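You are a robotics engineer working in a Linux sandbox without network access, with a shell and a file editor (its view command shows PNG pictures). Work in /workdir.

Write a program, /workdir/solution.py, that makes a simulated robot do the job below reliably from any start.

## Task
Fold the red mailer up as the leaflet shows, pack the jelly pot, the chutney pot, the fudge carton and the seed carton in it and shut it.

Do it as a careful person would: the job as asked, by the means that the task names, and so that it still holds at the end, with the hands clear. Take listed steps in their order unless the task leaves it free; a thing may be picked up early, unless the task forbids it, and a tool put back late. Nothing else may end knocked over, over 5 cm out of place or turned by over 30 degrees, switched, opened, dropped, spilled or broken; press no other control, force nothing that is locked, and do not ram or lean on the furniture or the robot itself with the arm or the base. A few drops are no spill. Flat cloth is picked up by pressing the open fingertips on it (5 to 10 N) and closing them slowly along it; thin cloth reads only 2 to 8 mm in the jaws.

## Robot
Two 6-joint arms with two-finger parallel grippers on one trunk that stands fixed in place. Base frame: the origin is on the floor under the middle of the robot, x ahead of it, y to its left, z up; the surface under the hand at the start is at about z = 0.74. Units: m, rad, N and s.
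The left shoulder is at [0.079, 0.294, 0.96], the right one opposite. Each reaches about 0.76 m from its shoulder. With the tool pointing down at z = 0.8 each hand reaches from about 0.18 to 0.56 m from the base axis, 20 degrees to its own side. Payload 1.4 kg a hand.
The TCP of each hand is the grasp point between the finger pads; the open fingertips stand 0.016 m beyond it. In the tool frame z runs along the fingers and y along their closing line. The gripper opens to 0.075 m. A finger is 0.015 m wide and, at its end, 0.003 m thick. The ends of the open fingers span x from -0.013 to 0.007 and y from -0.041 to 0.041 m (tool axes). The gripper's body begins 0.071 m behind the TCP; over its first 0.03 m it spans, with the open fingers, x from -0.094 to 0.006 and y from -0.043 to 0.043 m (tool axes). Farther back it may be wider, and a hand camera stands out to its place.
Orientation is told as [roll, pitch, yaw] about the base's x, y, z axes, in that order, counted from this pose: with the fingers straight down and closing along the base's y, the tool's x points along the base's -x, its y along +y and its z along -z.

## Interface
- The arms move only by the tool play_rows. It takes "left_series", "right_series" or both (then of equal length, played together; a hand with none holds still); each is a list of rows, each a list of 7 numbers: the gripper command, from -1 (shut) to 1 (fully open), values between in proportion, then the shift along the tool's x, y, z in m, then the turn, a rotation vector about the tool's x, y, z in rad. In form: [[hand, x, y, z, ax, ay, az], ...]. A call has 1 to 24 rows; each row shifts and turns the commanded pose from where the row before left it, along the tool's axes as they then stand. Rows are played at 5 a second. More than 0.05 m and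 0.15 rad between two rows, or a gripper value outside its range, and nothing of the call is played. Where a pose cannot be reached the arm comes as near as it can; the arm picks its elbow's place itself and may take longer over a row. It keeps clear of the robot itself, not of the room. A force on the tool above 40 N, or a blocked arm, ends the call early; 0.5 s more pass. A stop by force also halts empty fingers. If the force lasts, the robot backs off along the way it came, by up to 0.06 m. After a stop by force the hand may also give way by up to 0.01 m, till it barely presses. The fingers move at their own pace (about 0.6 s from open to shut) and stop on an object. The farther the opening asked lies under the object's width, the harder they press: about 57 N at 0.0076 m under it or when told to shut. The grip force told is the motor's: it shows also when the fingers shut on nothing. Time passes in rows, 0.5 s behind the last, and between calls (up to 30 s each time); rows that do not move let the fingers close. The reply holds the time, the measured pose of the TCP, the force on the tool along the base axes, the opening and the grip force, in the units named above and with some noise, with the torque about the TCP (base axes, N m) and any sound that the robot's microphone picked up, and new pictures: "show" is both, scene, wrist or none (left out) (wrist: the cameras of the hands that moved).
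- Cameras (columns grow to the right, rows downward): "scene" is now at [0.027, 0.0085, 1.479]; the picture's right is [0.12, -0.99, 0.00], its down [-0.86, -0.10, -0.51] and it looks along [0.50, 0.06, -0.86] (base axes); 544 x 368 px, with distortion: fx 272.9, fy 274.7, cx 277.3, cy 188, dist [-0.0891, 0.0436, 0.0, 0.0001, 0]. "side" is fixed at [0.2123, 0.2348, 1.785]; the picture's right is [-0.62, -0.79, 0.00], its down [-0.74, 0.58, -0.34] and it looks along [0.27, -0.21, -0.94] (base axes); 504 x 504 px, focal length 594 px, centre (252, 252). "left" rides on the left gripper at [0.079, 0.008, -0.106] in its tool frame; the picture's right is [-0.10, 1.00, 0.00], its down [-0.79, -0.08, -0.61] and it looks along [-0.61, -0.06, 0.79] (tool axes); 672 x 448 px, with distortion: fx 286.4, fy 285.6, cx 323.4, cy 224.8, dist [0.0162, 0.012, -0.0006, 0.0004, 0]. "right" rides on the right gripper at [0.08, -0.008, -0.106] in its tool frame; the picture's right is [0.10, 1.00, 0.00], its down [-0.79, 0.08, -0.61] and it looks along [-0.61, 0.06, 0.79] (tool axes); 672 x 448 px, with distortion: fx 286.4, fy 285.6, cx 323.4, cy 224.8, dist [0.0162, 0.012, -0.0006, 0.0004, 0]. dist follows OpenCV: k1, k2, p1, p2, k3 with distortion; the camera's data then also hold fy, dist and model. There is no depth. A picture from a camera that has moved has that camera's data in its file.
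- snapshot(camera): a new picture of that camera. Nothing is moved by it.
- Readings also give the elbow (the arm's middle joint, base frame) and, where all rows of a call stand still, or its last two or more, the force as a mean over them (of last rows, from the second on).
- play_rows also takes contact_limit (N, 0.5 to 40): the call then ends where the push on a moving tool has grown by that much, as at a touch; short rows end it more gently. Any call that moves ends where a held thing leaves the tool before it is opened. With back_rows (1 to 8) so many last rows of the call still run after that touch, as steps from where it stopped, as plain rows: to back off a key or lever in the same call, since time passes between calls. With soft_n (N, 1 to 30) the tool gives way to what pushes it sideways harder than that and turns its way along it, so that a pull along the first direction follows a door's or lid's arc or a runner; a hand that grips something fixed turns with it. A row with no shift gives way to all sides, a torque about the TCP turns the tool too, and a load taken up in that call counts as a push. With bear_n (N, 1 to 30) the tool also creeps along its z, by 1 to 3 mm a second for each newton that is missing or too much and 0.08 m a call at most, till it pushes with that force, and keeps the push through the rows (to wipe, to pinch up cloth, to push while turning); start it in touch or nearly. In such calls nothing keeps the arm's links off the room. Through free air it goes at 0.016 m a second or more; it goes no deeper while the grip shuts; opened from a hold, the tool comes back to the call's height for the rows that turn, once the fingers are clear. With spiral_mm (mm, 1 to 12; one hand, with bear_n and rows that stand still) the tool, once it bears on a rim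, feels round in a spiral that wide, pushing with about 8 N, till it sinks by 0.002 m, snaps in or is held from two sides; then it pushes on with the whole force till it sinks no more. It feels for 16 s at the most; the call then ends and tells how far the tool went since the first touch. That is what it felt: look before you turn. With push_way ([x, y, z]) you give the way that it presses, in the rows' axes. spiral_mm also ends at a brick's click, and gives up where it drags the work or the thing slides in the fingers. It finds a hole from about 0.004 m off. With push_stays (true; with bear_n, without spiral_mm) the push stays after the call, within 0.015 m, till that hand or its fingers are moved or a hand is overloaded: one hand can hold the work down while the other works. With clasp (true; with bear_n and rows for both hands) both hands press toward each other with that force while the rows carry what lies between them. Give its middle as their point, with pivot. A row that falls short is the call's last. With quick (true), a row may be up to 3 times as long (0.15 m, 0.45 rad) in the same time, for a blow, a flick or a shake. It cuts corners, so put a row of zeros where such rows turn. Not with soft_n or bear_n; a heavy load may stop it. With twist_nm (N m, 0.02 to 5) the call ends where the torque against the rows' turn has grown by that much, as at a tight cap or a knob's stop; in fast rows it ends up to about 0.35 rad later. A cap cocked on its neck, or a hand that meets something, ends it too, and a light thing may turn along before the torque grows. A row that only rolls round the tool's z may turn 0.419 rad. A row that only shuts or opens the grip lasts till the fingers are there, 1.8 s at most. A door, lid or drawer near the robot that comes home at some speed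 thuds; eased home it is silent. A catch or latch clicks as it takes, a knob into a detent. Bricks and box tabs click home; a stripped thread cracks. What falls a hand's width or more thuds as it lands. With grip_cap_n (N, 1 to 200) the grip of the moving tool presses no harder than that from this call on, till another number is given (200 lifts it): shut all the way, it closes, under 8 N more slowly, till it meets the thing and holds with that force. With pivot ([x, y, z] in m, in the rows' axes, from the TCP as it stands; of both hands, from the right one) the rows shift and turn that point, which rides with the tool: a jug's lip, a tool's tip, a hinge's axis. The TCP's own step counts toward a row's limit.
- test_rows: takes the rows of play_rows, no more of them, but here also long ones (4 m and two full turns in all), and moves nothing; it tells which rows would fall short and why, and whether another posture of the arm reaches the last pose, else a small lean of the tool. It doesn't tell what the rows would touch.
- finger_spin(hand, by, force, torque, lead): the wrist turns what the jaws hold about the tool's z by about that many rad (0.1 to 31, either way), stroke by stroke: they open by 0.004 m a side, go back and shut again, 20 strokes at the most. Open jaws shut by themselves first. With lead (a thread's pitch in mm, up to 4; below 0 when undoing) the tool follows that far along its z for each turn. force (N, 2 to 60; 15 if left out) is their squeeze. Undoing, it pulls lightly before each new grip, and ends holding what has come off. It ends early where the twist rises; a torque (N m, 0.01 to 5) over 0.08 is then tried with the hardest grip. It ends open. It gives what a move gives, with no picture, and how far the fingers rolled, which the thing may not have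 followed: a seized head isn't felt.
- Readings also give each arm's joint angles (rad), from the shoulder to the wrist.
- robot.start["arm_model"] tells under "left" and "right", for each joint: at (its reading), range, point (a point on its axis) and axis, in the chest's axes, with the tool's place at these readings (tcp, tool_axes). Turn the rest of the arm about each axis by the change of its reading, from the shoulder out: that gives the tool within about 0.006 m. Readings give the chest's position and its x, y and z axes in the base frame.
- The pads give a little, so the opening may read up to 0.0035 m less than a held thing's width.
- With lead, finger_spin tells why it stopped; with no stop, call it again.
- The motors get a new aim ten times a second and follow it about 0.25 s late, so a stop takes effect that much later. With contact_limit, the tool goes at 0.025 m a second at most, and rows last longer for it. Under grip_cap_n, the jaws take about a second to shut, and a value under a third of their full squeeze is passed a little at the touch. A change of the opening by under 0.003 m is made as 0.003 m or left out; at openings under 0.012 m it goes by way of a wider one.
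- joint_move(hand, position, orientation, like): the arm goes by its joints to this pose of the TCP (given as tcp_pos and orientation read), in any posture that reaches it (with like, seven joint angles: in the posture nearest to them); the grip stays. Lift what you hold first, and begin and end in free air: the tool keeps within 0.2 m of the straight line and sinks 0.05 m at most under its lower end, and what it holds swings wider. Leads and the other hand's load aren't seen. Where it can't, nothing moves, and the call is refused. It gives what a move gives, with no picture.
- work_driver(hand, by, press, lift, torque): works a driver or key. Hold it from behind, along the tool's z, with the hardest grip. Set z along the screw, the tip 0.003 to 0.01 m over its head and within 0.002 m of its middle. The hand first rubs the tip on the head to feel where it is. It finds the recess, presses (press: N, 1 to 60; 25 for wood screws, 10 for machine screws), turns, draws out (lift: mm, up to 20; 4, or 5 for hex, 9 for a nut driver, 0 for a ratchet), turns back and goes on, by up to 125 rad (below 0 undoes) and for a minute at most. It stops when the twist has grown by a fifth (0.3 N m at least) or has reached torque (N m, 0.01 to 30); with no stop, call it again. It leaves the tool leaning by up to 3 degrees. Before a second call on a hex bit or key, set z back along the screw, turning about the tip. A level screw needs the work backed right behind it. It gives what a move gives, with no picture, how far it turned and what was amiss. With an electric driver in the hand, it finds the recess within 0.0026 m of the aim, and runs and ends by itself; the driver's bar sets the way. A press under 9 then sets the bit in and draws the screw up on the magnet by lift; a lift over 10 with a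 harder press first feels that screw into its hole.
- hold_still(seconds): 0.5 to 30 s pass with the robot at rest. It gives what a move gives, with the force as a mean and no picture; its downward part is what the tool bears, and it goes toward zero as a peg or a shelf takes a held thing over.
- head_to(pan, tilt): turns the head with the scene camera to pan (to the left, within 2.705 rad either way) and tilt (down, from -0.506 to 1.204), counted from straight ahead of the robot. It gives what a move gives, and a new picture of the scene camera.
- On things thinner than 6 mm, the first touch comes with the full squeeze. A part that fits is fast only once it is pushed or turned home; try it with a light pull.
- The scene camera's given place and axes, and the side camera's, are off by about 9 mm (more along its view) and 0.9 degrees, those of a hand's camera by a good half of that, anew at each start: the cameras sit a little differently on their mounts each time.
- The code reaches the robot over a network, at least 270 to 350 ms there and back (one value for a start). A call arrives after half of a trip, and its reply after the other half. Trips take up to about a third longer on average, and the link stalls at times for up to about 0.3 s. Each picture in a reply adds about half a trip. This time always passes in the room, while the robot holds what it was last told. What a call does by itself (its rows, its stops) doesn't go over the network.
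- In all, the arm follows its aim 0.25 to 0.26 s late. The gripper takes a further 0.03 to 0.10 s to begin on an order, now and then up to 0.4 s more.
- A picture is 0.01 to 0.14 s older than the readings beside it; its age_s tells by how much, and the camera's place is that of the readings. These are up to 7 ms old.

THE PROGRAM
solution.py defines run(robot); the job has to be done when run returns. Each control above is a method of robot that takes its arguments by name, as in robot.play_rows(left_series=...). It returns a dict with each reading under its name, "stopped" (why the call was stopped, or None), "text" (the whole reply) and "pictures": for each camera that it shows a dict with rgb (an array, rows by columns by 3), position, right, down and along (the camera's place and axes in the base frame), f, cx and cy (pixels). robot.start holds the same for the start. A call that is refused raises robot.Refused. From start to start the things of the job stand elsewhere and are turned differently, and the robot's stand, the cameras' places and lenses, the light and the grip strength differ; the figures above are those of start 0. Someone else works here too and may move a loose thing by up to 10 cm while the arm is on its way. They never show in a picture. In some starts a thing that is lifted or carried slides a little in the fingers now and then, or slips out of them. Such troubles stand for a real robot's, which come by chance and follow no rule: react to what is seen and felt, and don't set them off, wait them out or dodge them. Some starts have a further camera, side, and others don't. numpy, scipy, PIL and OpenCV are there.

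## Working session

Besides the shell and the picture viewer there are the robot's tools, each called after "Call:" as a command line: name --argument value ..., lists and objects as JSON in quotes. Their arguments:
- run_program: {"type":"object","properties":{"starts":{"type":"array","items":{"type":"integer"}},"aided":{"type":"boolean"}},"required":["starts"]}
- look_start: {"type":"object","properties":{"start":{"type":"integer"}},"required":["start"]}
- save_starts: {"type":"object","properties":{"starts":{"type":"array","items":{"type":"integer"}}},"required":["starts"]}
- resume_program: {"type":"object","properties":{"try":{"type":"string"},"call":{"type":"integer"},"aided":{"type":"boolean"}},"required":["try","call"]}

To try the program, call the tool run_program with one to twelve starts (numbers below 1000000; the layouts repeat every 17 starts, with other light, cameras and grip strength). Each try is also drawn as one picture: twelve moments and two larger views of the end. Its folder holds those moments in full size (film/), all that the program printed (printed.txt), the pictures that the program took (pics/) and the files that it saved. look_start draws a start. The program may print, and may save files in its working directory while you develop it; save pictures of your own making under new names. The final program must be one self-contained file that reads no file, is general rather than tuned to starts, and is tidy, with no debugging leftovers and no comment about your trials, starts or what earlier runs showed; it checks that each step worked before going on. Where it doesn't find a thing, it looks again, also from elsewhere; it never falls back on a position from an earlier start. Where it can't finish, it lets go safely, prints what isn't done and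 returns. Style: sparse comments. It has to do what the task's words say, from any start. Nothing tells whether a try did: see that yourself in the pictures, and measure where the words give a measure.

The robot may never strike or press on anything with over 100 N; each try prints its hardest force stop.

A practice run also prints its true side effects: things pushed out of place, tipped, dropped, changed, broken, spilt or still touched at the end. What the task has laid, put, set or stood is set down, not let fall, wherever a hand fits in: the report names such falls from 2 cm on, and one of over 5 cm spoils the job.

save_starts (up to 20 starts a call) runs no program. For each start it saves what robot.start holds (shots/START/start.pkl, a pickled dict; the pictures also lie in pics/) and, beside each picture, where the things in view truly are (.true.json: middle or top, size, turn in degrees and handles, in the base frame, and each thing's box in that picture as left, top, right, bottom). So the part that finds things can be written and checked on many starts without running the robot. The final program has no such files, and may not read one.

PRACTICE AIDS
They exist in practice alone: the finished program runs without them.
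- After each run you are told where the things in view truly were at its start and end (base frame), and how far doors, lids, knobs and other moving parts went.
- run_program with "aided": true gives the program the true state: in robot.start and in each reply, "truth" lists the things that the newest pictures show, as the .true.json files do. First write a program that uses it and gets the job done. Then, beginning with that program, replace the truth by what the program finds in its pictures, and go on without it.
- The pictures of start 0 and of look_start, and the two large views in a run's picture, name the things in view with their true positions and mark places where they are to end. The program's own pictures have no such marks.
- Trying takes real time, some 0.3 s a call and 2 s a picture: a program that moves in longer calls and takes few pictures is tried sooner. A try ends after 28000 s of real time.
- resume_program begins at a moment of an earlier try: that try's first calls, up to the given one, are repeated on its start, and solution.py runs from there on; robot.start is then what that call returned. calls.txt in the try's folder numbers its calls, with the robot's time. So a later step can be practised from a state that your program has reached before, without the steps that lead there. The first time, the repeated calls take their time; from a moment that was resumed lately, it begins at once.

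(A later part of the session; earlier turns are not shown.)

Call:
run_program --starts '[0,3,4,5,11,14,16,7,1,6]' --aided true

```text
start 0: the program ran to its end; ended at 862 s after 468 calls; force stops 0; side effects: gift mailer right back ear is still touched; gift mailer right dust is still touched; picture: runs/065_start0/film.png
truly, at the start (base frame, m): red mailer middle [0.458, 0.014, 0.741], turned 86.0 degrees; jelly pot middle [0.567, 0.356, 0.756], turned -75.0 degrees; red mailer inside top [0.454, 0.014, 0.743], turned 86.0 degrees; chutney pot middle [0.376, 0.307, 0.756], turned 141.0 degrees; fudge carton middle [0.553, -0.221, 0.75], turned -166.0 degrees; seed carton middle [0.343, -0.291, 0.749], turned -130.0 degrees; red mailer right back ear middle [0.381, 0.146, 0.741], turned to 0.0 degrees (shut 90.0, open 0.0); red mailer right lid wing middle [0.291, 0.14, 0.741], turned to 0.0 degrees (shut 90.0, open 0.0); red mailer left lid wing middle [0.274, -0.086, 0.741], turned to 0.0 degrees (shut 90.0, open 0.0); red mailer left back ear middle [0.361, -0.105, 0.741], turned to 0.0 degrees (shut 90.0, open 0.0); red mailer right wall top middle [0.47, 0.178, 0.741], turned to 0.0 degrees (shut 90.0, open 0.0); red mailer right inner wall middle [0.473, 0.21, 0.741], turned to 0.0 degrees (shut 90.0, open 0.0); red mailer right outer wall middle [0.468, 0.146, 0.741], turned to -0.0 degrees (shut 90.0, open 0.0); red mailer back wall middle [0.37, 0.02, 0.741], turned to -0.0 degrees (shut 90.0, open 0.0); red mailer lid middle [0.284, 0.027, 0.741], turned to -0.0 degrees (shut 90.0, open 0.0); red mailer left wall top middle [0.445, -0.151, 0.741], turned to 0.0 degrees (shut 90.0, open 0.0)
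truly, at the end (base frame, m): red mailer middle [0.488, -0.004, 0.742], turned -131.0 degrees; jelly pot middle [0.381, 0.447, 0.756], turned -56.0 degrees; red mailer inside top [0.491, -0.006, 0.743], turned -131.0 degrees; chutney pot middle [0.49, 0.449, 0.756], turned 161.0 degrees; fudge carton middle [0.489, -0.496, 0.75], turned 155.0 degrees; seed carton middle [0.394, -0.448, 0.749], turned 156.0 degrees; red mailer right back ear middle [0.441, -0.12, 0.769], turned to 43.6 degrees (shut 90.0, open 0.0); red mailer right outer wall middle [0.401, -0.103, 0.742], turned to 0.3 degrees (shut 90.0, open 0.0); red mailer right wall top middle [0.38, -0.128, 0.742], turned to 0.1 degrees (shut 90.0, open 0.0); red mailer right front ear middle [0.399, -0.053, 0.77], turned to 98.6 degrees (shut 90.0, open 0.0); red mailer right inner wall middle [0.359, -0.152, 0.742], turned to 0.0 degrees (shut 90.0, open 0.0); red mailer right lid wing middle [0.456, -0.126, 0.858], turned to -2.9 degrees (shut 90.0, open 0.0); red mailer front wall middle [0.443, 0.036, 0.77], turned to 88.0 degrees (shut 90.0, open 0.0); red mailer tuck flap middle [0.527, -0.038, 0.94], turned to -1.2 degrees (shut 90.0, open 0.0); red mailer lid middle [0.53, -0.041, 0.857], turned to 3.2 degrees (shut 90.0, open 0.0); red mailer back wall middle [0.533, -0.043, 0.771], turned to 89.9 degrees (shut 90.0, open 0.0)
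truly, parts that move: red mailer right back ear turns from 90 (shut) to 0 (open) degrees: 0 at the start, -6.8 to 148.8 on the way, 43.6 at the end; red mailer right lid wing turns from 90 (shut) to 0 (open) degrees: 0 at the start, -2.9 to 0.3 on the way, -2.9 at the end; red mailer left lid wing turns from 90 (shut) to 0 (open) degrees: 0 at the start, 0 to 0.5 on the way, 0.5 at the end; red mailer left back ear turns from 90 (shut) to 0 (open) degrees: 0 at the start, -6.8 to 147.5 on the way, 87 at the end; red mailer right wall top turns from 90 (shut) to 0 (open) degrees: 0 at the start, 0 to 0.2 on the way, 0.1 at the end; red mailer right inner wall turns from 90 (shut) to 0 (open) degrees: 0 at the start, 0 to 0.2 on the way, 0 at the end; red mailer right outer wall turns from 90 (shut) to 0 (open) degrees: -0 at the start, -0 to 0.7 on the way, 0.3 at the end; red mailer back wall turns from 90 (shut) to 0 (open) degrees: -0 at the start, -0.1 to 139.1 on the way, 89.9 at the end
cal@1 room@58 drag@127 ends@151 turn@272 earsR@292 earsL@353 lean@417 FAILED #468 Trouble('the lid does not lean back') | again [432] wrong [461, 468] t 860 real 1317 front=88 back=90 lid=3 fearR=99 bearR=44 wingR=-3 fearL=97 bearL=87

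start 3: the program ran to its end; ended at 250 s after 137 calls; force stops 0; side effects: none; picture: runs/065_start3/film.png
truly, at the start (base frame, m): red mailer middle [0.35, -0.067, 0.741], turned 8.0 degrees; jelly pot middle [0.228, 0.238, 0.756], turned -139.0 degrees; red mailer inside top [0.35, -0.063, 0.743], turned 8.0 degrees; chutney pot middle [0.332, 0.264, 0.756], turned 80.0 degrees; fudge carton middle [0.351, -0.333, 0.75], turned -131.0 degrees; seed carton middle [0.438, -0.341, 0.749], turned -140.0 degrees; red mailer front wall middle [0.363, -0.154, 0.741], turned to 0.0 degrees (shut 90.0, open 0.0); red mailer lid middle [0.325, 0.106, 0.741], turned to -0.0 degrees (shut 90.0, open 0.0); red mailer back wall middle [0.338, 0.02, 0.741], turned to -0.0 degrees (shut 90.0, open 0.0); red mailer tuck flap middle [0.314, 0.188, 0.741], turned to -0.0 degrees (shut 90.0, open 0.0); red mailer left lid wing middle [0.213, 0.091, 0.741], turned to 0.0 degrees (shut 90.0, open 0.0); red mailer left front ear middle [0.238, -0.17, 0.741], turned to -0.0 degrees (shut 90.0, open 0.0); red mailer right lid wing middle [0.438, 0.123, 0.741], turned to 0.0 degrees (shut 90.0, open 0.0); red mailer left back ear middle [0.213, 0.001, 0.741], turned to 0.0 degrees (shut 90.0, open 0.0); red mailer right front ear middle [0.487, -0.135, 0.741], turned to -0.0 degrees (shut 90.0, open 0.0); red mailer right back ear middle [0.463, 0.037, 0.741], turned to 0.0 degrees (shut 90.0, open 0.0)
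truly, at the end (base frame, m): red mailer middle [0.35, -0.067, 0.741], turned 8.0 degrees; jelly pot middle [0.213, 0.212, 0.756], turned -132.0 degrees; red mailer inside top [0.35, -0.063, 0.743], turned 8.0 degrees; chutney pot middle [0.405, 0.446, 0.756], turned 111.0 degrees; fudge carton middle [0.327, -0.523, 0.75], turned 138.0 degrees; seed carton middle [0.401, -0.449, 0.749], turned 156.0 degrees; red mailer tuck flap middle [0.314, 0.188, 0.741], turned to -0.0 degrees (shut 90.0, open 0.0); red mailer left front ear middle [0.238, -0.17, 0.741], turned to -0.0 degrees (shut 90.0, open 0.0)
truly, parts that move: red mailer front wall turns from 90 (shut) to 0 (open) degrees: 0 at the start, 0 to 0 on the way, 0 at the end; red mailer lid turns from 90 (shut) to 0 (open) degrees: -0 at the start, -0 to -0 on the way, -0 at the end; red mailer back wall turns from 90 (shut) to 0 (open) degrees: -0 at the start, -0 to -0 on the way, -0 at the end; red mailer tuck flap turns from 90 (shut) to 0 (open) degrees: -0 at the start, -0 to -0 on the way, -0 at the end; red mailer left lid wing turns from 90 (shut) to 0 (open) degrees: 0 at the start, 0 to 0 on the way, 0 at the end; red mailer left front ear turns from 90 (shut) to 0 (open) degrees: -0 at the start, -0 to -0 on the way, -0 at the end; red mailer right lid wing turns from 90 (shut) to 0 (open) degrees: 0 at the start, 0 to 0 on the way, 0 at the end; red mailer left back ear turns from 90 (shut) to 0 (open) degrees: 0 at the start, 0 to 0 on the way, 0 at the end
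cal@1 room@58 FAILED #137 Trouble('the jelly pot cannot be gripped where it is') | again [62, 128] wrong [] t 248 real 270

start 4: the program ran to its end; ended at 1265 s after 685 calls; force stops 3, the hardest at 40 N; side effects: none; picture: runs/065_start4/film.png
truly, at the start (base frame, m): red mailer middle [0.489, 0.062, 0.741], turned -40.0 degrees; jelly pot middle [0.388, 0.514, 0.756], turned -126.0 degrees; red mailer inside top [0.492, 0.065, 0.743], turned -40.0 degrees; chutney pot middle [0.501, 0.368, 0.756], turned -58.0 degrees; fudge carton middle [0.686, -0.193, 0.75], turned 161.0 degrees; seed carton middle [0.458, -0.266, 0.749], turned 65.0 degrees; red mailer left inner wall middle [0.338, 0.188, 0.741], turned to 0.0 degrees (shut 90.0, open 0.0); red mailer left wall top middle [0.363, 0.168, 0.741], turned to 0.0 degrees (shut 90.0, open 0.0); red mailer left outer wall middle [0.388, 0.147, 0.741], turned to -0.0 degrees (shut 90.0, open 0.0); red mailer left front ear middle [0.337, 0.076, 0.741], turned to -0.0 degrees (shut 90.0, open 0.0); red mailer left back ear middle [0.448, 0.209, 0.741], turned to 0.0 degrees (shut 90.0, open 0.0); red mailer front wall middle [0.432, -0.006, 0.741], turned to 0.0 degrees (shut 90.0, open 0.0); red mailer left lid wing middle [0.515, 0.269, 0.741], turned to 0.0 degrees (shut 90.0, open 0.0); red mailer back wall middle [0.546, 0.129, 0.741], turned to -0.0 degrees (shut 90.0, open 0.0); red mailer right front ear middle [0.53, -0.086, 0.741], turned to -0.0 degrees (shut 90.0, open 0.0); red mailer lid middle [0.601, 0.195, 0.741], turned to -0.0 degrees (shut 90.0, open 0.0)
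truly, at the end (base frame, m): red mailer middle [0.407, 0.003, 0.741], turned -91.0 degrees; jelly pot middle [0.43, 0.043, 0.759], turned -161.0 degrees; red mailer inside top [0.411, 0.003, 0.743], turned -91.0 degrees; chutney pot middle [0.384, 0.05, 0.759], turned -67.0 degrees; fudge carton middle [0.49, -0.47, 0.75], turned 158.0 degrees; seed carton middle [0.398, -0.447, 0.749], turned -23.0 degrees
truly, parts that move: red mailer left inner wall turns from 90 (shut) to 0 (open) degrees: 0 at the start, 0 to 108.6 on the way, 91.4 at the end; red mailer left wall top turns from 90 (shut) to 0 (open) degrees: 0 at the start, 0 to 89.3 on the way, 87.9 at the end; red mailer left outer wall turns from 90 (shut) to 0 (open) degrees: -0 at the start, -0.6 to 90.4 on the way, 89.5 at the end; red mailer left front ear turns from 90 (shut) to 0 (open) degrees: -0 at the start, -28 to 167.1 on the way, 89.5 at the end; red mailer left back ear turns from 90 (shut) to 0 (open) degrees: 0 at the start, -7 to 148.1 on the way, 89.5 at the end; red mailer front wall turns from 90 (shut) to 0 (open) degrees: 0 at the start, 0 to 147 on the way, 90.1 at the end; red mailer left lid wing turns from 90 (shut) to 0 (open) degrees: 0 at the start, 0 to 37.1 on the way, 16.1 at the end; red mailer back wall turns from 90 (shut) to 0 (open) degrees: -0 at the start, -0.1 to 139.4 on the way, 89.3 at the end
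cal@1 room@58 drag@169 ends@198 turn@317 earsR@337 earsL@397 lean@459 sideL@502 sideR@548 pack@605 FAILED #685 Trouble('not to be seen: chutney pot') | again [98, 123, 140, 474] wrong [538] t 1265 real 1877 front=90 back=89 lid=-13 fearR=90 bearR=90 outerR=90 topR=90 innerR=89 fearL=90 bearL=90 outerL=90 topL=88 innerL=91 wingL=16

start 5: the program ran to its end; ended at 1091 s after 612 calls; force stops 0; side effects: none; picture: runs/065_start5/film.png
truly, at the start (base frame, m): red mailer middle [0.462, -0.146, 0.741], turned -68.0 degrees; jelly pot middle [0.492, 0.144, 0.756], turned 25.0 degrees; red mailer inside top [0.466, -0.144, 0.743], turned -68.0 degrees; chutney pot middle [0.449, 0.257, 0.756], turned 133.0 degrees; fudge carton middle [0.631, -0.511, 0.75], turned 178.0 degrees; seed carton middle [0.49, -0.484, 0.749], turned 171.0 degrees; red mailer right front ear middle [0.43, -0.295, 0.741], turned to -0.0 degrees (shut 90.0, open 0.0); red mailer left inner wall middle [0.388, 0.037, 0.741], turned to 0.0 degrees (shut 90.0, open 0.0); red mailer right inner wall middle [0.537, -0.328, 0.741], turned to 0.0 degrees (shut 90.0, open 0.0)
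truly, at the end (base frame, m): red mailer middle [0.411, -0.005, 0.741], turned -93.0 degrees; jelly pot middle [0.437, 0.039, 0.759], turned 42.0 degrees; red mailer inside top [0.415, -0.005, 0.743], turned -93.0 degrees; chutney pot middle [0.387, 0.041, 0.759], turned 135.0 degrees; fudge carton middle [0.631, -0.511, 0.75], turned 178.0 degrees; seed carton middle [0.49, -0.484, 0.749], turned 171.0 degrees
truly, parts that move: red mailer right front ear turns from 90 (shut) to 0 (open) degrees: -0 at the start, -29 to 164.3 on the way, 89.5 at the end; red mailer left inner wall turns from 90 (shut) to 0 (open) degrees: 0 at the start, 0 to 109.3 on the way, 86.7 at the end; red mailer right inner wall turns from 90 (shut) to 0 (open) degrees: 0 at the start, 0 to 108.9 on the way, 85.8 at the end; red mailer right wall top turns from 90 (shut) to 0 (open) degrees: 0 at the start, 0 to 98.4 on the way, 93.5 at the end; red mailer right outer wall turns from 90 (shut) to 0 (open) degrees: -0 at the start, -0 to 90 on the way, 89.5 at the end; red mailer front wall turns from 90 (shut) to 0 (open) degrees: 0 at the start, 0 to 147.2 on the way, 90 at the end; red mailer left wall top turns from 90 (shut) to 0 (open) degrees: 0 at the start, 0 to 94.8 on the way, 92.6 at the end; red mailer left outer wall turns from 90 (shut) to 0 (open) degrees: -0 at the start, -0 to 90.3 on the way, 89.5 at the end
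cal@1 room@58 drag@112 ends@137 turn@257 earsR@275 earsL@336 lean@399 sideL@423 sideR@468 pack@528 FAILED #612 Trouble('not to be seen: chutney pot') | again [85] wrong [207] t 1090 real 1801 front=90 back=90 lid=-16 fearR=90 bearR=90 outerR=90 topR=94 innerR=86 fearL=90 bearL=90 outerL=90 topL=93 innerL=87 wingL=7

start 11: the program ran to its end; ended at 1124 s after 613 calls; force stops 1, the hardest at 40 N; side effects: none; picture: runs/065_start11/film.png
truly, at the start (base frame, m): red mailer middle [0.336, 0.114, 0.741], turned -88.0 degrees; jelly pot middle [0.248, 0.305, 0.756], turned -34.0 degrees; red mailer inside top [0.34, 0.114, 0.743], turned -88.0 degrees; chutney pot middle [0.571, 0.255, 0.756], turned -123.0 degrees; fudge carton middle [0.343, -0.198, 0.75], turned 40.0 degrees; seed carton middle [0.302, -0.301, 0.749], turned -172.0 degrees; red mailer right front ear middle [0.254, -0.015, 0.741], turned to -0.0 degrees (shut 90.0, open 0.0); red mailer left outer wall middle [0.331, 0.247, 0.741], turned to -0.0 degrees (shut 90.0, open 0.0); red mailer left wall top middle [0.33, 0.279, 0.741], turned to 0.0 degrees (shut 90.0, open 0.0); red mailer left inner wall middle [0.328, 0.311, 0.741], turned to 0.0 degrees (shut 90.0, open 0.0); red mailer left back ear middle [0.418, 0.244, 0.741], turned to 0.0 degrees (shut 90.0, open 0.0); red mailer right wall top middle [0.342, -0.05, 0.741], turned to 0.0 degrees (shut 90.0, open 0.0); red mailer right outer wall middle [0.341, -0.018, 0.741], turned to -0.0 degrees (shut 90.0, open 0.0); red mailer right inner wall middle [0.344, -0.082, 0.741], turned to 0.0 degrees (shut 90.0, open 0.0); red mailer left front ear middle [0.244, 0.237, 0.741], turned to -0.0 degrees (shut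 90.0, open 0.0); red mailer back wall middle [0.424, 0.118, 0.741], turned to -0.0 degrees (shut 90.0, open 0.0)
truly, at the end (base frame, m): red mailer middle [0.429, -0.131, 0.741], turned -71.0 degrees; jelly pot middle [0.318, 0.475, 0.756], turned -2.0 degrees; red mailer inside top [0.433, -0.13, 0.743], turned -71.0 degrees; chutney pot middle [0.435, 0.471, 0.756], turned -95.0 degrees; fudge carton middle [0.495, -0.473, 0.75], turned -22.0 degrees; seed carton middle [0.393, -0.449, 0.749], turned 156.0 degrees; red mailer right inner wall middle [0.493, -0.317, 0.743], turned to 0.2 degrees (shut 90.0, open 0.0); red mailer right front ear middle [0.428, -0.234, 0.771], turned to 97.0 degrees (shut 90.0, open 0.0); red mailer right wall top middle [0.483, -0.287, 0.742], turned to 0.3 degrees (shut 90.0, open 0.0); red mailer right outer wall middle [0.472, -0.256, 0.742], turned to 0.6 degrees (shut 90.0, open 0.0)
truly, parts that move: red mailer right front ear turns from 90 (shut) to 0 (open) degrees: -0 at the start, -27.9 to 166.2 on the way, 97 at the end; red mailer left outer wall turns from 90 (shut) to 0 (open) degrees: -0 at the start, -0.1 to 91.2 on the way, 89.5 at the end; red mailer left wall top turns from 90 (shut) to 0 (open) degrees: 0 at the start, 0 to 21.4 on the way, 9.2 at the end; red mailer left inner wall turns from 90 (shut) to 0 (open) degrees: 0 at the start, -1.4 to 7.6 on the way, 1.4 at the end; red mailer left back ear turns from 90 (shut) to 0 (open) degrees: 0 at the start, -6.6 to 148.3 on the way, 89.5 at the end; red mailer right wall top turns from 90 (shut) to 0 (open) degrees: 0 at the start, 0 to 0.5 on the way, 0.3 at the end; red mailer right outer wall turns from 90 (shut) to 0 (open) degrees: -0 at the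 start, -0 to 1.7 on the way, 0.6 at the end; red mailer right inner wall turns from 90 (shut) to 0 (open) degrees: 0 at the start, 0 to 0.3 on the way, 0.2 at the end
cal@1 room@58 drag@145 ends@165 turn@286 earsR@306 earsL@367 lean@429 sideL@454 FAILED #613 Trouble('a side wall does not lock') | again [84, 444, 484, 513, 541, 572, 604] wrong [236, 480, 509] t 1124 real 1861 front=87 back=82 lid=7 fearR=97 bearR=88 fearL=97 bearL=90 outerL=90 topL=9 wingL=92

start 14: the program ran to its end; ended at 1035 s after 599 calls; force stops 0; side effects: none; picture: runs/065_start14/film.png
truly, at the start (base frame, m): red mailer middle [0.342, 0.012, 0.741], turned -85.0 degrees; jelly pot middle [0.488, 0.517, 0.756], turned -53.0 degrees; red mailer inside top [0.346, 0.012, 0.743], turned -85.0 degrees; chutney pot middle [0.26, 0.367, 0.756], turned 62.0 degrees; fudge carton middle [0.232, -0.222, 0.75], turned 9.0 degrees; seed carton middle [0.521, -0.237, 0.749], turned 57.0 degrees; red mailer left inner wall middle [0.325, 0.208, 0.741], turned to 0.0 degrees (shut 90.0, open 0.0); red mailer left wall top middle [0.327, 0.176, 0.741], turned to 0.0 degrees (shut 90.0, open 0.0); red mailer left outer wall middle [0.33, 0.144, 0.741], turned to -0.0 degrees (shut 90.0, open 0.0); red mailer left front ear middle [0.244, 0.13, 0.741], turned to -0.0 degrees (shut 90.0, open 0.0); red mailer left back ear middle [0.417, 0.145, 0.741], turned to 0.0 degrees (shut 90.0, open 0.0); red mailer right inner wall middle [0.359, -0.184, 0.741], turned to 0.0 degrees (shut 90.0, open 0.0); red mailer left lid wing middle [0.507, 0.14, 0.741], turned to 0.0 degrees (shut 90.0, open 0.0); red mailer front wall middle [0.254, 0.004, 0.741], turned to 0.0 degrees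 (shut 90.0, open 0.0); red mailer right wall top middle [0.356, -0.153, 0.741], turned to 0.0 degrees (shut 90.0, open 0.0); red mailer back wall middle [0.43, 0.019, 0.741], turned to -0.0 degrees (shut 90.0, open 0.0)
truly, at the end (base frame, m): red mailer middle [0.41, 0.005, 0.741], turned -90.0 degrees; jelly pot middle [0.438, 0.046, 0.759], turned -78.0 degrees; red mailer inside top [0.414, 0.005, 0.743], turned -90.0 degrees; chutney pot middle [0.387, 0.051, 0.759], turned 30.0 degrees; fudge carton middle [0.308, -0.496, 0.75], turned -38.0 degrees; seed carton middle [0.404, -0.444, 0.749], turned -23.0 degrees; dolly peg middle [0.281, -0.916, 0.748], turned -92.0 degrees
truly, parts that move: red mailer left inner wall turns from 90 (shut) to 0 (open) degrees: 0 at the start, 0 to 108.3 on the way, 90.8 at the end; red mailer left wall top turns from 90 (shut) to 0 (open) degrees: 0 at the start, 0 to 99.1 on the way, 88.5 at the end; red mailer left outer wall turns from 90 (shut) to 0 (open) degrees: -0 at the start, -0 to 90.4 on the way, 89.5 at the end; red mailer left front ear turns from 90 (shut) to 0 (open) degrees: -0 at the start, -28.3 to 167.9 on the way, 89.6 at the end; red mailer left back ear turns from 90 (shut) to 0 (open) degrees: 0 at the start, -7.2 to 148.3 on the way, 89.5 at the end; red mailer right inner wall turns from 90 (shut) to 0 (open) degrees: 0 at the start, 0 to 105.7 on the way, 89.5 at the end; red mailer left lid wing turns from 90 (shut) to 0 (open) degrees: 0 at the start, 0 to 0.2 on the way, 0 at the end; red mailer front wall turns from 90 (shut) to 0 (open) degrees: 0 at the start, 0 to 147 on the way, 90 at the end
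cal@1 room@58 drag@113 ends@133 turn@253 earsR@273 earsL@337 lean@400 sideL@422 sideR@462 pack@519 FAILED #599 Trouble('not to be seen: chutney pot') | again [] wrong [204] t 1035 real 1657 front=90 back=90 lid=-17 fearR=90 bearR=90 outerR=90 topR=90 innerR=90 fearL=90 bearL=90 outerL=90 topL=88 innerL=91

start 16: the program ran to its end; ended at 938 s after 565 calls; force stops 0; side effects: gift mailer right back ear is still touched; picture: runs/065_start16/film.png
truly, at the start (base frame, m): red mailer middle [0.3, -0.002, 0.741], turned -103.0 degrees; jelly pot middle [0.243, 0.371, 0.756], turned -172.0 degrees; red mailer inside top [0.304, -0.003, 0.743], turned -103.0 degrees; chutney pot middle [0.375, 0.451, 0.756], turned -66.0 degrees; fudge carton middle [0.273, -0.36, 0.75], turned 88.0 degrees; seed carton middle [0.381, -0.274, 0.749], turned 69.0 degrees; red mailer right outer wall middle [0.271, -0.131, 0.741], turned to -0.0 degrees (shut 90.0, open 0.0); red mailer right back ear middle [0.357, -0.144, 0.741], turned to 0.0 degrees (shut 90.0, open 0.0); red mailer right wall top middle [0.263, -0.163, 0.741], turned to 0.0 degrees (shut 90.0, open 0.0); red mailer back wall middle [0.386, -0.021, 0.741], turned to -0.0 degrees (shut 90.0, open 0.0); red mailer right inner wall middle [0.256, -0.194, 0.741], turned to 0.0 degrees (shut 90.0, open 0.0); red mailer right front ear middle [0.187, -0.106, 0.741], turned to -0.0 degrees (shut 90.0, open 0.0); red mailer right lid wing middle [0.446, -0.151, 0.741], turned to 0.0 degrees (shut 90.0, open 0.0); red mailer left outer wall middle [0.329, 0.127, 0.741], turned to -0.0 degrees (shut 90.0, open 0.0); red mailer left wall top middle [0.336, 0.159, 0.741], turned to 0.0 degrees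 (shut 90.0, open 0.0); red mailer left front ear middle [0.243, 0.14, 0.741], turned to -0.0 degrees (shut 90.0, open 0.0)
truly, at the end (base frame, m): red mailer middle [0.413, -0.007, 0.742], turned -91.0 degrees; red mailer inside top [0.417, -0.008, 0.744], turned -91.0 degrees; chutney pot middle [0.375, 0.451, 0.756], turned -66.0 degrees; fudge carton middle [0.399, -0.445, 0.75], turned 157.0 degrees; seed carton middle [0.501, -0.447, 0.749], turned -19.0 degrees; red mailer right back ear middle [0.443, -0.108, 0.77], turned to 88.9 degrees (shut 90.0, open 0.0); red mailer right front ear middle [0.377, -0.104, 0.771], turned to 95.5 degrees (shut 90.0, open 0.0); red mailer right outer wall middle [0.409, -0.14, 0.744], turned to 0.5 degrees (shut 90.0, open 0.0); red mailer left wall top middle [0.415, 0.093, 0.8], turned to 87.6 degrees (shut 90.0, open 0.0); red mailer left front ear middle [0.382, 0.094, 0.77], turned to 89.7 degrees (shut 90.0, open 0.0); red mailer left inner wall middle [0.415, 0.089, 0.771], turned to 91.7 degrees (shut 90.0, open 0.0); red mailer left outer wall middle [0.415, 0.096, 0.771], turned to 89.5 degrees (shut 90.0, open 0.0); red mailer right wall top middle [0.409, -0.172, 0.744], turned to 0.8 degrees (shut 90.0, open 0.0); red mailer right lid wing middle [0.484, -0.122, 0.858], turned to 0.1 degrees (shut 90.0, open 0.0); red mailer right inner wall middle [0.408, -0.204, 0.745], turned to 0.6 degrees (shut 90.0, open 0.0); red mailer back wall middle [0.471, -0.009, 0.771], turned to 90.7 degrees (shut 90.0, open 0.0)
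truly, parts that move: red mailer right outer wall turns from 90 (shut) to 0 (open) degrees: -0 at the start, -0 to 3.2 on the way, 0.5 at the end; red mailer right back ear turns from 90 (shut) to 0 (open) degrees: 0 at the start, -6.3 to 148.4 on the way, 88.9 at the end; red mailer right wall top turns from 90 (shut) to 0 (open) degrees: 0 at the start, 0 to 1 on the way, 0.8 at the end; red mailer back wall turns from 90 (shut) to 0 (open) degrees: -0 at the start, -0 to 138.7 on the way, 90.7 at the end; red mailer right inner wall turns from 90 (shut) to 0 (open) degrees: 0 at the start, 0 to 0.7 on the way, 0.6 at the end; red mailer right front ear turns from 90 (shut) to 0 (open) degrees: -0 at the start, -29.6 to 166.3 on the way, 95.5 at the end; red mailer right lid wing turns from 90 (shut) to 0 (open) degrees: 0 at the start, 0 to 0.2 on the way, 0.1 at the end; red mailer left outer wall turns from 90 (shut) to 0 (open) degrees: -0 at the start, -0 to 90.4 on the way, 89.5 at the end
cal@1 room@58 drag@119 ends@149 turn@271 earsR@291 earsL@353 lean@416 sideL@439 FAILED #565 Trouble('a side wall does not lock') | again [62] wrong [220] t 934 real 1599 front=89 back=91 lid=-17 fearR=96 bearR=89 fearL=90 bearL=90 outerL=90 topL=88 innerL=92

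start 7: the program ran to its end; ended at 837 s after 467 calls; force stops 0; side effects: gift mailer right back ear is still touched; gift mailer right dust is still touched; picture: runs/065_start7/film.png
truly, at the start (base frame, m): red mailer middle [0.453, 0.082, 0.741], turned -34.0 degrees; jelly pot middle [0.418, 0.341, 0.756], turned 16.0 degrees; red mailer inside top [0.455, 0.086, 0.743], turned -34.0 degrees; chutney pot middle [0.311, 0.334, 0.756], turned 78.0 degrees; fudge carton middle [0.571, -0.339, 0.75], turned 98.0 degrees; seed carton middle [0.513, -0.135, 0.749], turned -3.0 degrees; red mailer left inner wall middle [0.291, 0.193, 0.741], turned to 0.0 degrees (shut 90.0, open 0.0); red mailer left wall top middle [0.317, 0.175, 0.741], turned to 0.0 degrees (shut 90.0, open 0.0); red mailer left back ear middle [0.398, 0.225, 0.741], turned to 0.0 degrees (shut 90.0, open 0.0); red mailer left outer wall middle [0.344, 0.157, 0.741], turned to -0.0 degrees (shut 90.0, open 0.0); red mailer left lid wing middle [0.458, 0.291, 0.741], turned to 0.0 degrees (shut 90.0, open 0.0); red mailer left front ear middle [0.3, 0.082, 0.741], turned to -0.0 degrees (shut 90.0, open 0.0); red mailer back wall middle [0.503, 0.155, 0.741], turned to -0.0 degrees (shut 90.0, open 0.0); red mailer lid middle [0.551, 0.226, 0.741], turned to -0.0 degrees (shut 90.0, open 0.0); red mailer front wall middle [0.404, 0.01, 0.741], turned to 0.0 degrees (shut 90.0, open 0.0); red mailer tuck flap middle [0.598, 0.295, 0.741], turned to -0.0 degrees (shut 90.0, open 0.0)
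truly, at the end (base frame, m): red mailer middle [0.501, -0.002, 0.742], turned -137.0 degrees; jelly pot middle [0.394, 0.441, 0.756], turned 32.0 degrees; red mailer inside top [0.504, -0.005, 0.743], turned -137.0 degrees; chutney pot middle [0.43, 0.544, 0.756], turned 103.0 degrees; fudge carton middle [0.396, -0.455, 0.75], turned 156.0 degrees; seed carton middle [0.496, -0.504, 0.749], turned -24.0 degrees; red mailer right back ear middle [0.442, -0.113, 0.769], turned to 43.5 degrees (shut 90.0, open 0.0); red mailer right outer wall middle [0.404, -0.092, 0.742], turned to 0.4 degrees (shut 90.0, open 0.0); red mailer right wall top middle [0.38, -0.114, 0.742], turned to -0.0 degrees (shut 90.0, open 0.0); red mailer right front ear middle [0.408, -0.042, 0.77], turned to 98.3 degrees (shut 90.0, open 0.0); red mailer right inner wall middle [0.357, -0.136, 0.742], turned to -0.0 degrees (shut 90.0, open 0.0); red mailer right lid wing middle [0.457, -0.121, 0.858], turned to -4.0 degrees (shut 90.0, open 0.0); red mailer front wall middle [0.461, 0.042, 0.77], turned to 87.8 degrees (shut 90.0, open 0.0); red mailer lid middle [0.539, -0.044, 0.857], turned to 2.5 degrees (shut 90.0, open 0.0); red mailer tuck flap middle [0.536, -0.041, 0.94], turned to -0.4 degrees (shut 90.0, open 0.0); red mailer back wall middle [0.541, -0.046, 0.771], turned to 90.4 degrees (shut 90.0, open 0.0)
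truly, parts that move: red mailer left inner wall turns from 90 (shut) to 0 (open) degrees: 0 at the start, 0 to 0 on the way, -0 at the end; red mailer left wall top turns from 90 (shut) to 0 (open) degrees: 0 at the start, 0 to 0 on the way, -0 at the end; red mailer left back ear turns from 90 (shut) to 0 (open) degrees: 0 at the start, -7.1 to 148.5 on the way, 87.3 at the end; red mailer left outer wall turns from 90 (shut) to 0 (open) degrees: -0 at the start, -0 to 0.9 on the way, 0.1 at the end; red mailer left lid wing turns from 90 (shut) to 0 (open) degrees: 0 at the start, 0 to 0.1 on the way, 0.1 at the end; red mailer left front ear turns from 90 (shut) to 0 (open) degrees: -0 at the start, -27.9 to 165.4 on the way, 97.7 at the end; red mailer back wall turns from 90 (shut) to 0 (open) degrees: -0 at the start, -0 to 139.4 on the way, 90.4 at the end; red mailer lid turns from 90 (shut) to 0 (open) degrees: -0 at the start, -0 to 24.1 on the way, 2.5 at the end
cal@1 room@58 drag@132 ends@146 turn@270 earsR@290 earsL@353 lean@417 FAILED #467 Trouble('the lid does not lean back') | again [432] wrong [460, 467] t 835 real 1351 front=88 back=90 lid=2 fearR=98 bearR=44 wingR=-4 fearL=98 bearL=87

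start 1: the program ran to its end; ended at 1228 s after 656 calls; force stops 1, the hardest at 40 N; side effects: none; picture: runs/065_start1/film.png
truly, at the start (base frame, m): red mailer middle [0.372, 0.095, 0.741], turned -82.0 degrees; jelly pot middle [0.335, 0.402, 0.756], turned 21.0 degrees; red mailer inside top [0.375, 0.096, 0.743], turned -82.0 degrees; chutney pot middle [0.583, 0.347, 0.756], turned 109.0 degrees; fudge carton middle [0.352, -0.206, 0.75], turned -67.0 degrees; seed carton middle [0.467, -0.273, 0.749], turned -97.0 degrees; red mailer right front ear middle [0.304, -0.042, 0.741], turned to -0.0 degrees (shut 90.0, open 0.0); red mailer right wall top middle [0.395, -0.068, 0.741], turned to 0.0 degrees (shut 90.0, open 0.0); red mailer right inner wall middle [0.4, -0.099, 0.741], turned to 0.0 degrees (shut 90.0, open 0.0); red mailer right outer wall middle [0.391, -0.036, 0.741], turned to -0.0 degrees (shut 90.0, open 0.0); red mailer right back ear middle [0.476, -0.017, 0.741], turned to 0.0 degrees (shut 90.0, open 0.0); red mailer front wall middle [0.285, 0.082, 0.741], turned to 0.0 degrees (shut 90.0, open 0.0); red mailer left wall top middle [0.348, 0.258, 0.741], turned to 0.0 degrees (shut 90.0, open 0.0); red mailer left outer wall middle [0.352, 0.226, 0.741], turned to -0.0 degrees (shut 90.0, open 0.0); red mailer left front ear middle [0.267, 0.207, 0.741], turned to -0.0 degrees (shut 90.0, open 0.0); red mailer left inner wall middle [0.343, 0.29, 0.741], turned to 0.0 degrees (shut 90.0, open 0.0)
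truly, at the end (base frame, m): red mailer middle [0.409, 0.006, 0.741], turned -90.0 degrees; jelly pot middle [0.435, 0.052, 0.759], turned 2.0 degrees; red mailer inside top [0.413, 0.006, 0.743], turned -90.0 degrees; chutney pot middle [0.391, 0.049, 0.759], turned 104.0 degrees; fudge carton middle [0.301, -0.496, 0.75], turned -40.0 degrees; seed carton middle [0.398, -0.446, 0.749], turned 156.0 degrees
truly, parts that move: red mailer right front ear turns from 90 (shut) to 0 (open) degrees: -0 at the start, -27.7 to 168.3 on the way, 89.5 at the end; red mailer right wall top turns from 90 (shut) to 0 (open) degrees: 0 at the start, 0 to 98.3 on the way, 88.9 at the end; red mailer right inner wall turns from 90 (shut) to 0 (open) degrees: 0 at the start, 0 to 109.2 on the way, 90.4 at the end; red mailer right outer wall turns from 90 (shut) to 0 (open) degrees: -0 at the start, -0 to 90.4 on the way, 89.5 at the end; red mailer right back ear turns from 90 (shut) to 0 (open) degrees: 0 at the start, -6.4 to 148 on the way, 89.5 at the end; red mailer front wall turns from 90 (shut) to 0 (open) degrees: 0 at the start, 0 to 146.2 on the way, 89.9 at the end; red mailer left wall top turns from 90 (shut) to 0 (open) degrees: 0 at the start, 0 to 99 on the way, 88.4 at the end; red mailer left outer wall turns from 90 (shut) to 0 (open) degrees: -0 at the start, -0 to 90.4 on the way, 89.5 at the end
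cal@1 room@58 drag@127 ends@152 turn@282 earsR@302 earsL@366 lean@429 sideL@471 sideR@514 pack@573 FAILED #656 Trouble('not to be seen: chutney pot') | again [226, 442] wrong [224] t 1228 real 1832 front=90 back=90 lid=-16 fearR=90 bearR=90 outerR=90 topR=89 innerR=90 fearL=90 bearL=90 outerL=90 topL=88 innerL=91

start 6: the program ran to its end; ended at 1390 s after 783 calls; force stops 0; side effects: none; picture: runs/065_start6/film.png
truly, at the start (base frame, m): red mailer middle [0.374, -0.029, 0.741], turned -16.0 degrees; jelly pot middle [0.271, 0.426, 0.756], turned 10.0 degrees; red mailer inside top [0.376, -0.025, 0.743], turned -16.0 degrees; chutney pot middle [0.572, 0.205, 0.756], turned -62.0 degrees; fudge carton middle [0.546, -0.358, 0.75], turned -146.0 degrees; seed carton middle [0.356, -0.229, 0.749], turned 65.0 degrees; red mailer front wall middle [0.35, -0.113, 0.741], turned to 0.0 degrees (shut 90.0, open 0.0); red mailer right front ear middle [0.472, -0.147, 0.741], turned to -0.0 degrees (shut 90.0, open 0.0); red mailer left back ear middle [0.277, 0.089, 0.741], turned to 0.0 degrees (shut 90.0, open 0.0); red mailer left outer wall middle [0.247, 0.008, 0.741], turned to -0.0 degrees (shut 90.0, open 0.0); red mailer left wall top middle [0.216, 0.017, 0.741], turned to -0.0 degrees (shut 90.0, open 0.0); red mailer left inner wall middle [0.185, 0.026, 0.741], turned to -0.0 degrees (shut 90.0, open 0.0); red mailer left front ear middle [0.229, -0.077, 0.741], turned to -0.0 degrees (shut 90.0, open 0.0); red mailer left lid wing middle [0.314, 0.171, 0.741], turned to 0.0 degrees (shut 90.0, open 0.0); red mailer right outer wall middle [0.502, -0.065, 0.741], turned to -0.0 degrees (shut 90.0, open 0.0); red mailer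 back wall middle [0.399, 0.056, 0.741], turned to -0.0 degrees (shut 90.0, open 0.0)
truly, at the end (base frame, m): red mailer middle [0.41, 0.004, 0.741], turned -90.0 degrees; jelly pot middle [0.437, 0.051, 0.759], turned -64.0 degrees; red mailer inside top [0.414, 0.004, 0.743], turned -90.0 degrees; chutney pot middle [0.389, 0.05, 0.759], turned -54.0 degrees; fudge carton middle [0.42, -0.049, 0.753], turned -177.0 degrees; seed carton middle [0.415, 0.0, 0.752], turned 1.0 degrees
truly, parts that move: red mailer front wall turns from 90 (shut) to 0 (open) degrees: 0 at the start, 0 to 145.7 on the way, 89.2 at the end; red mailer right front ear turns from 90 (shut) to 0 (open) degrees: -0 at the start, -26.3 to 165.5 on the way, 89.5 at the end; red mailer left back ear turns from 90 (shut) to 0 (open) degrees: 0 at the start, -7.5 to 148.7 on the way, 89.5 at the end; red mailer left outer wall turns from 90 (shut) to 0 (open) degrees: -0 at the start, -0 to 90.4 on the way, 89.5 at the end; red mailer left wall top turns from 90 (shut) to 0 (open) degrees: -0 at the start, -0 to 98.7 on the way, 92.2 at the end; red mailer left inner wall turns from 90 (shut) to 0 (open) degrees: -0 at the start, -0 to 109.3 on the way, 87.1 at the end; red mailer left front ear turns from 90 (shut) to 0 (open) degrees: -0 at the start, -26.3 to 167.5 on the way, 89.5 at the end; red mailer left lid wing turns from 90 (shut) to 0 (open) degrees: 0 at the start, 0 to 158.4 on the way, 93.4 at the end
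cal@1 room@58 drag@133 ends@145 turn@267 earsR@287 earsL@346 lean@412 sideL@435 sideR@480 pack@540 flaps@660 shut@747 end@783 | again [106] wrong [] t 1390 real 2067 front=89 back=91 lid=91 tuck=88 fearR=90 bearR=90 outerR=90 topR=89 innerR=90 wingR=94 fearL=90 bearL=90 outerL=90 topL=92 innerL=87 wingL=93
```

```bash
cd /workdir; ls -ld --time-style=+%H:%M runs/065* | cut -c30-
```

```text
 20:41 runs/065_start0
 20:50 runs/065_start1
 20:49 runs/065_start11
 20:47 runs/065_start14
 20:46 runs/065_start16
 20:23 runs/065_start3
 20:51 runs/065_start4
 20:48 runs/065_start5
 20:54 runs/065_start6
 20:41 runs/065_start7
```

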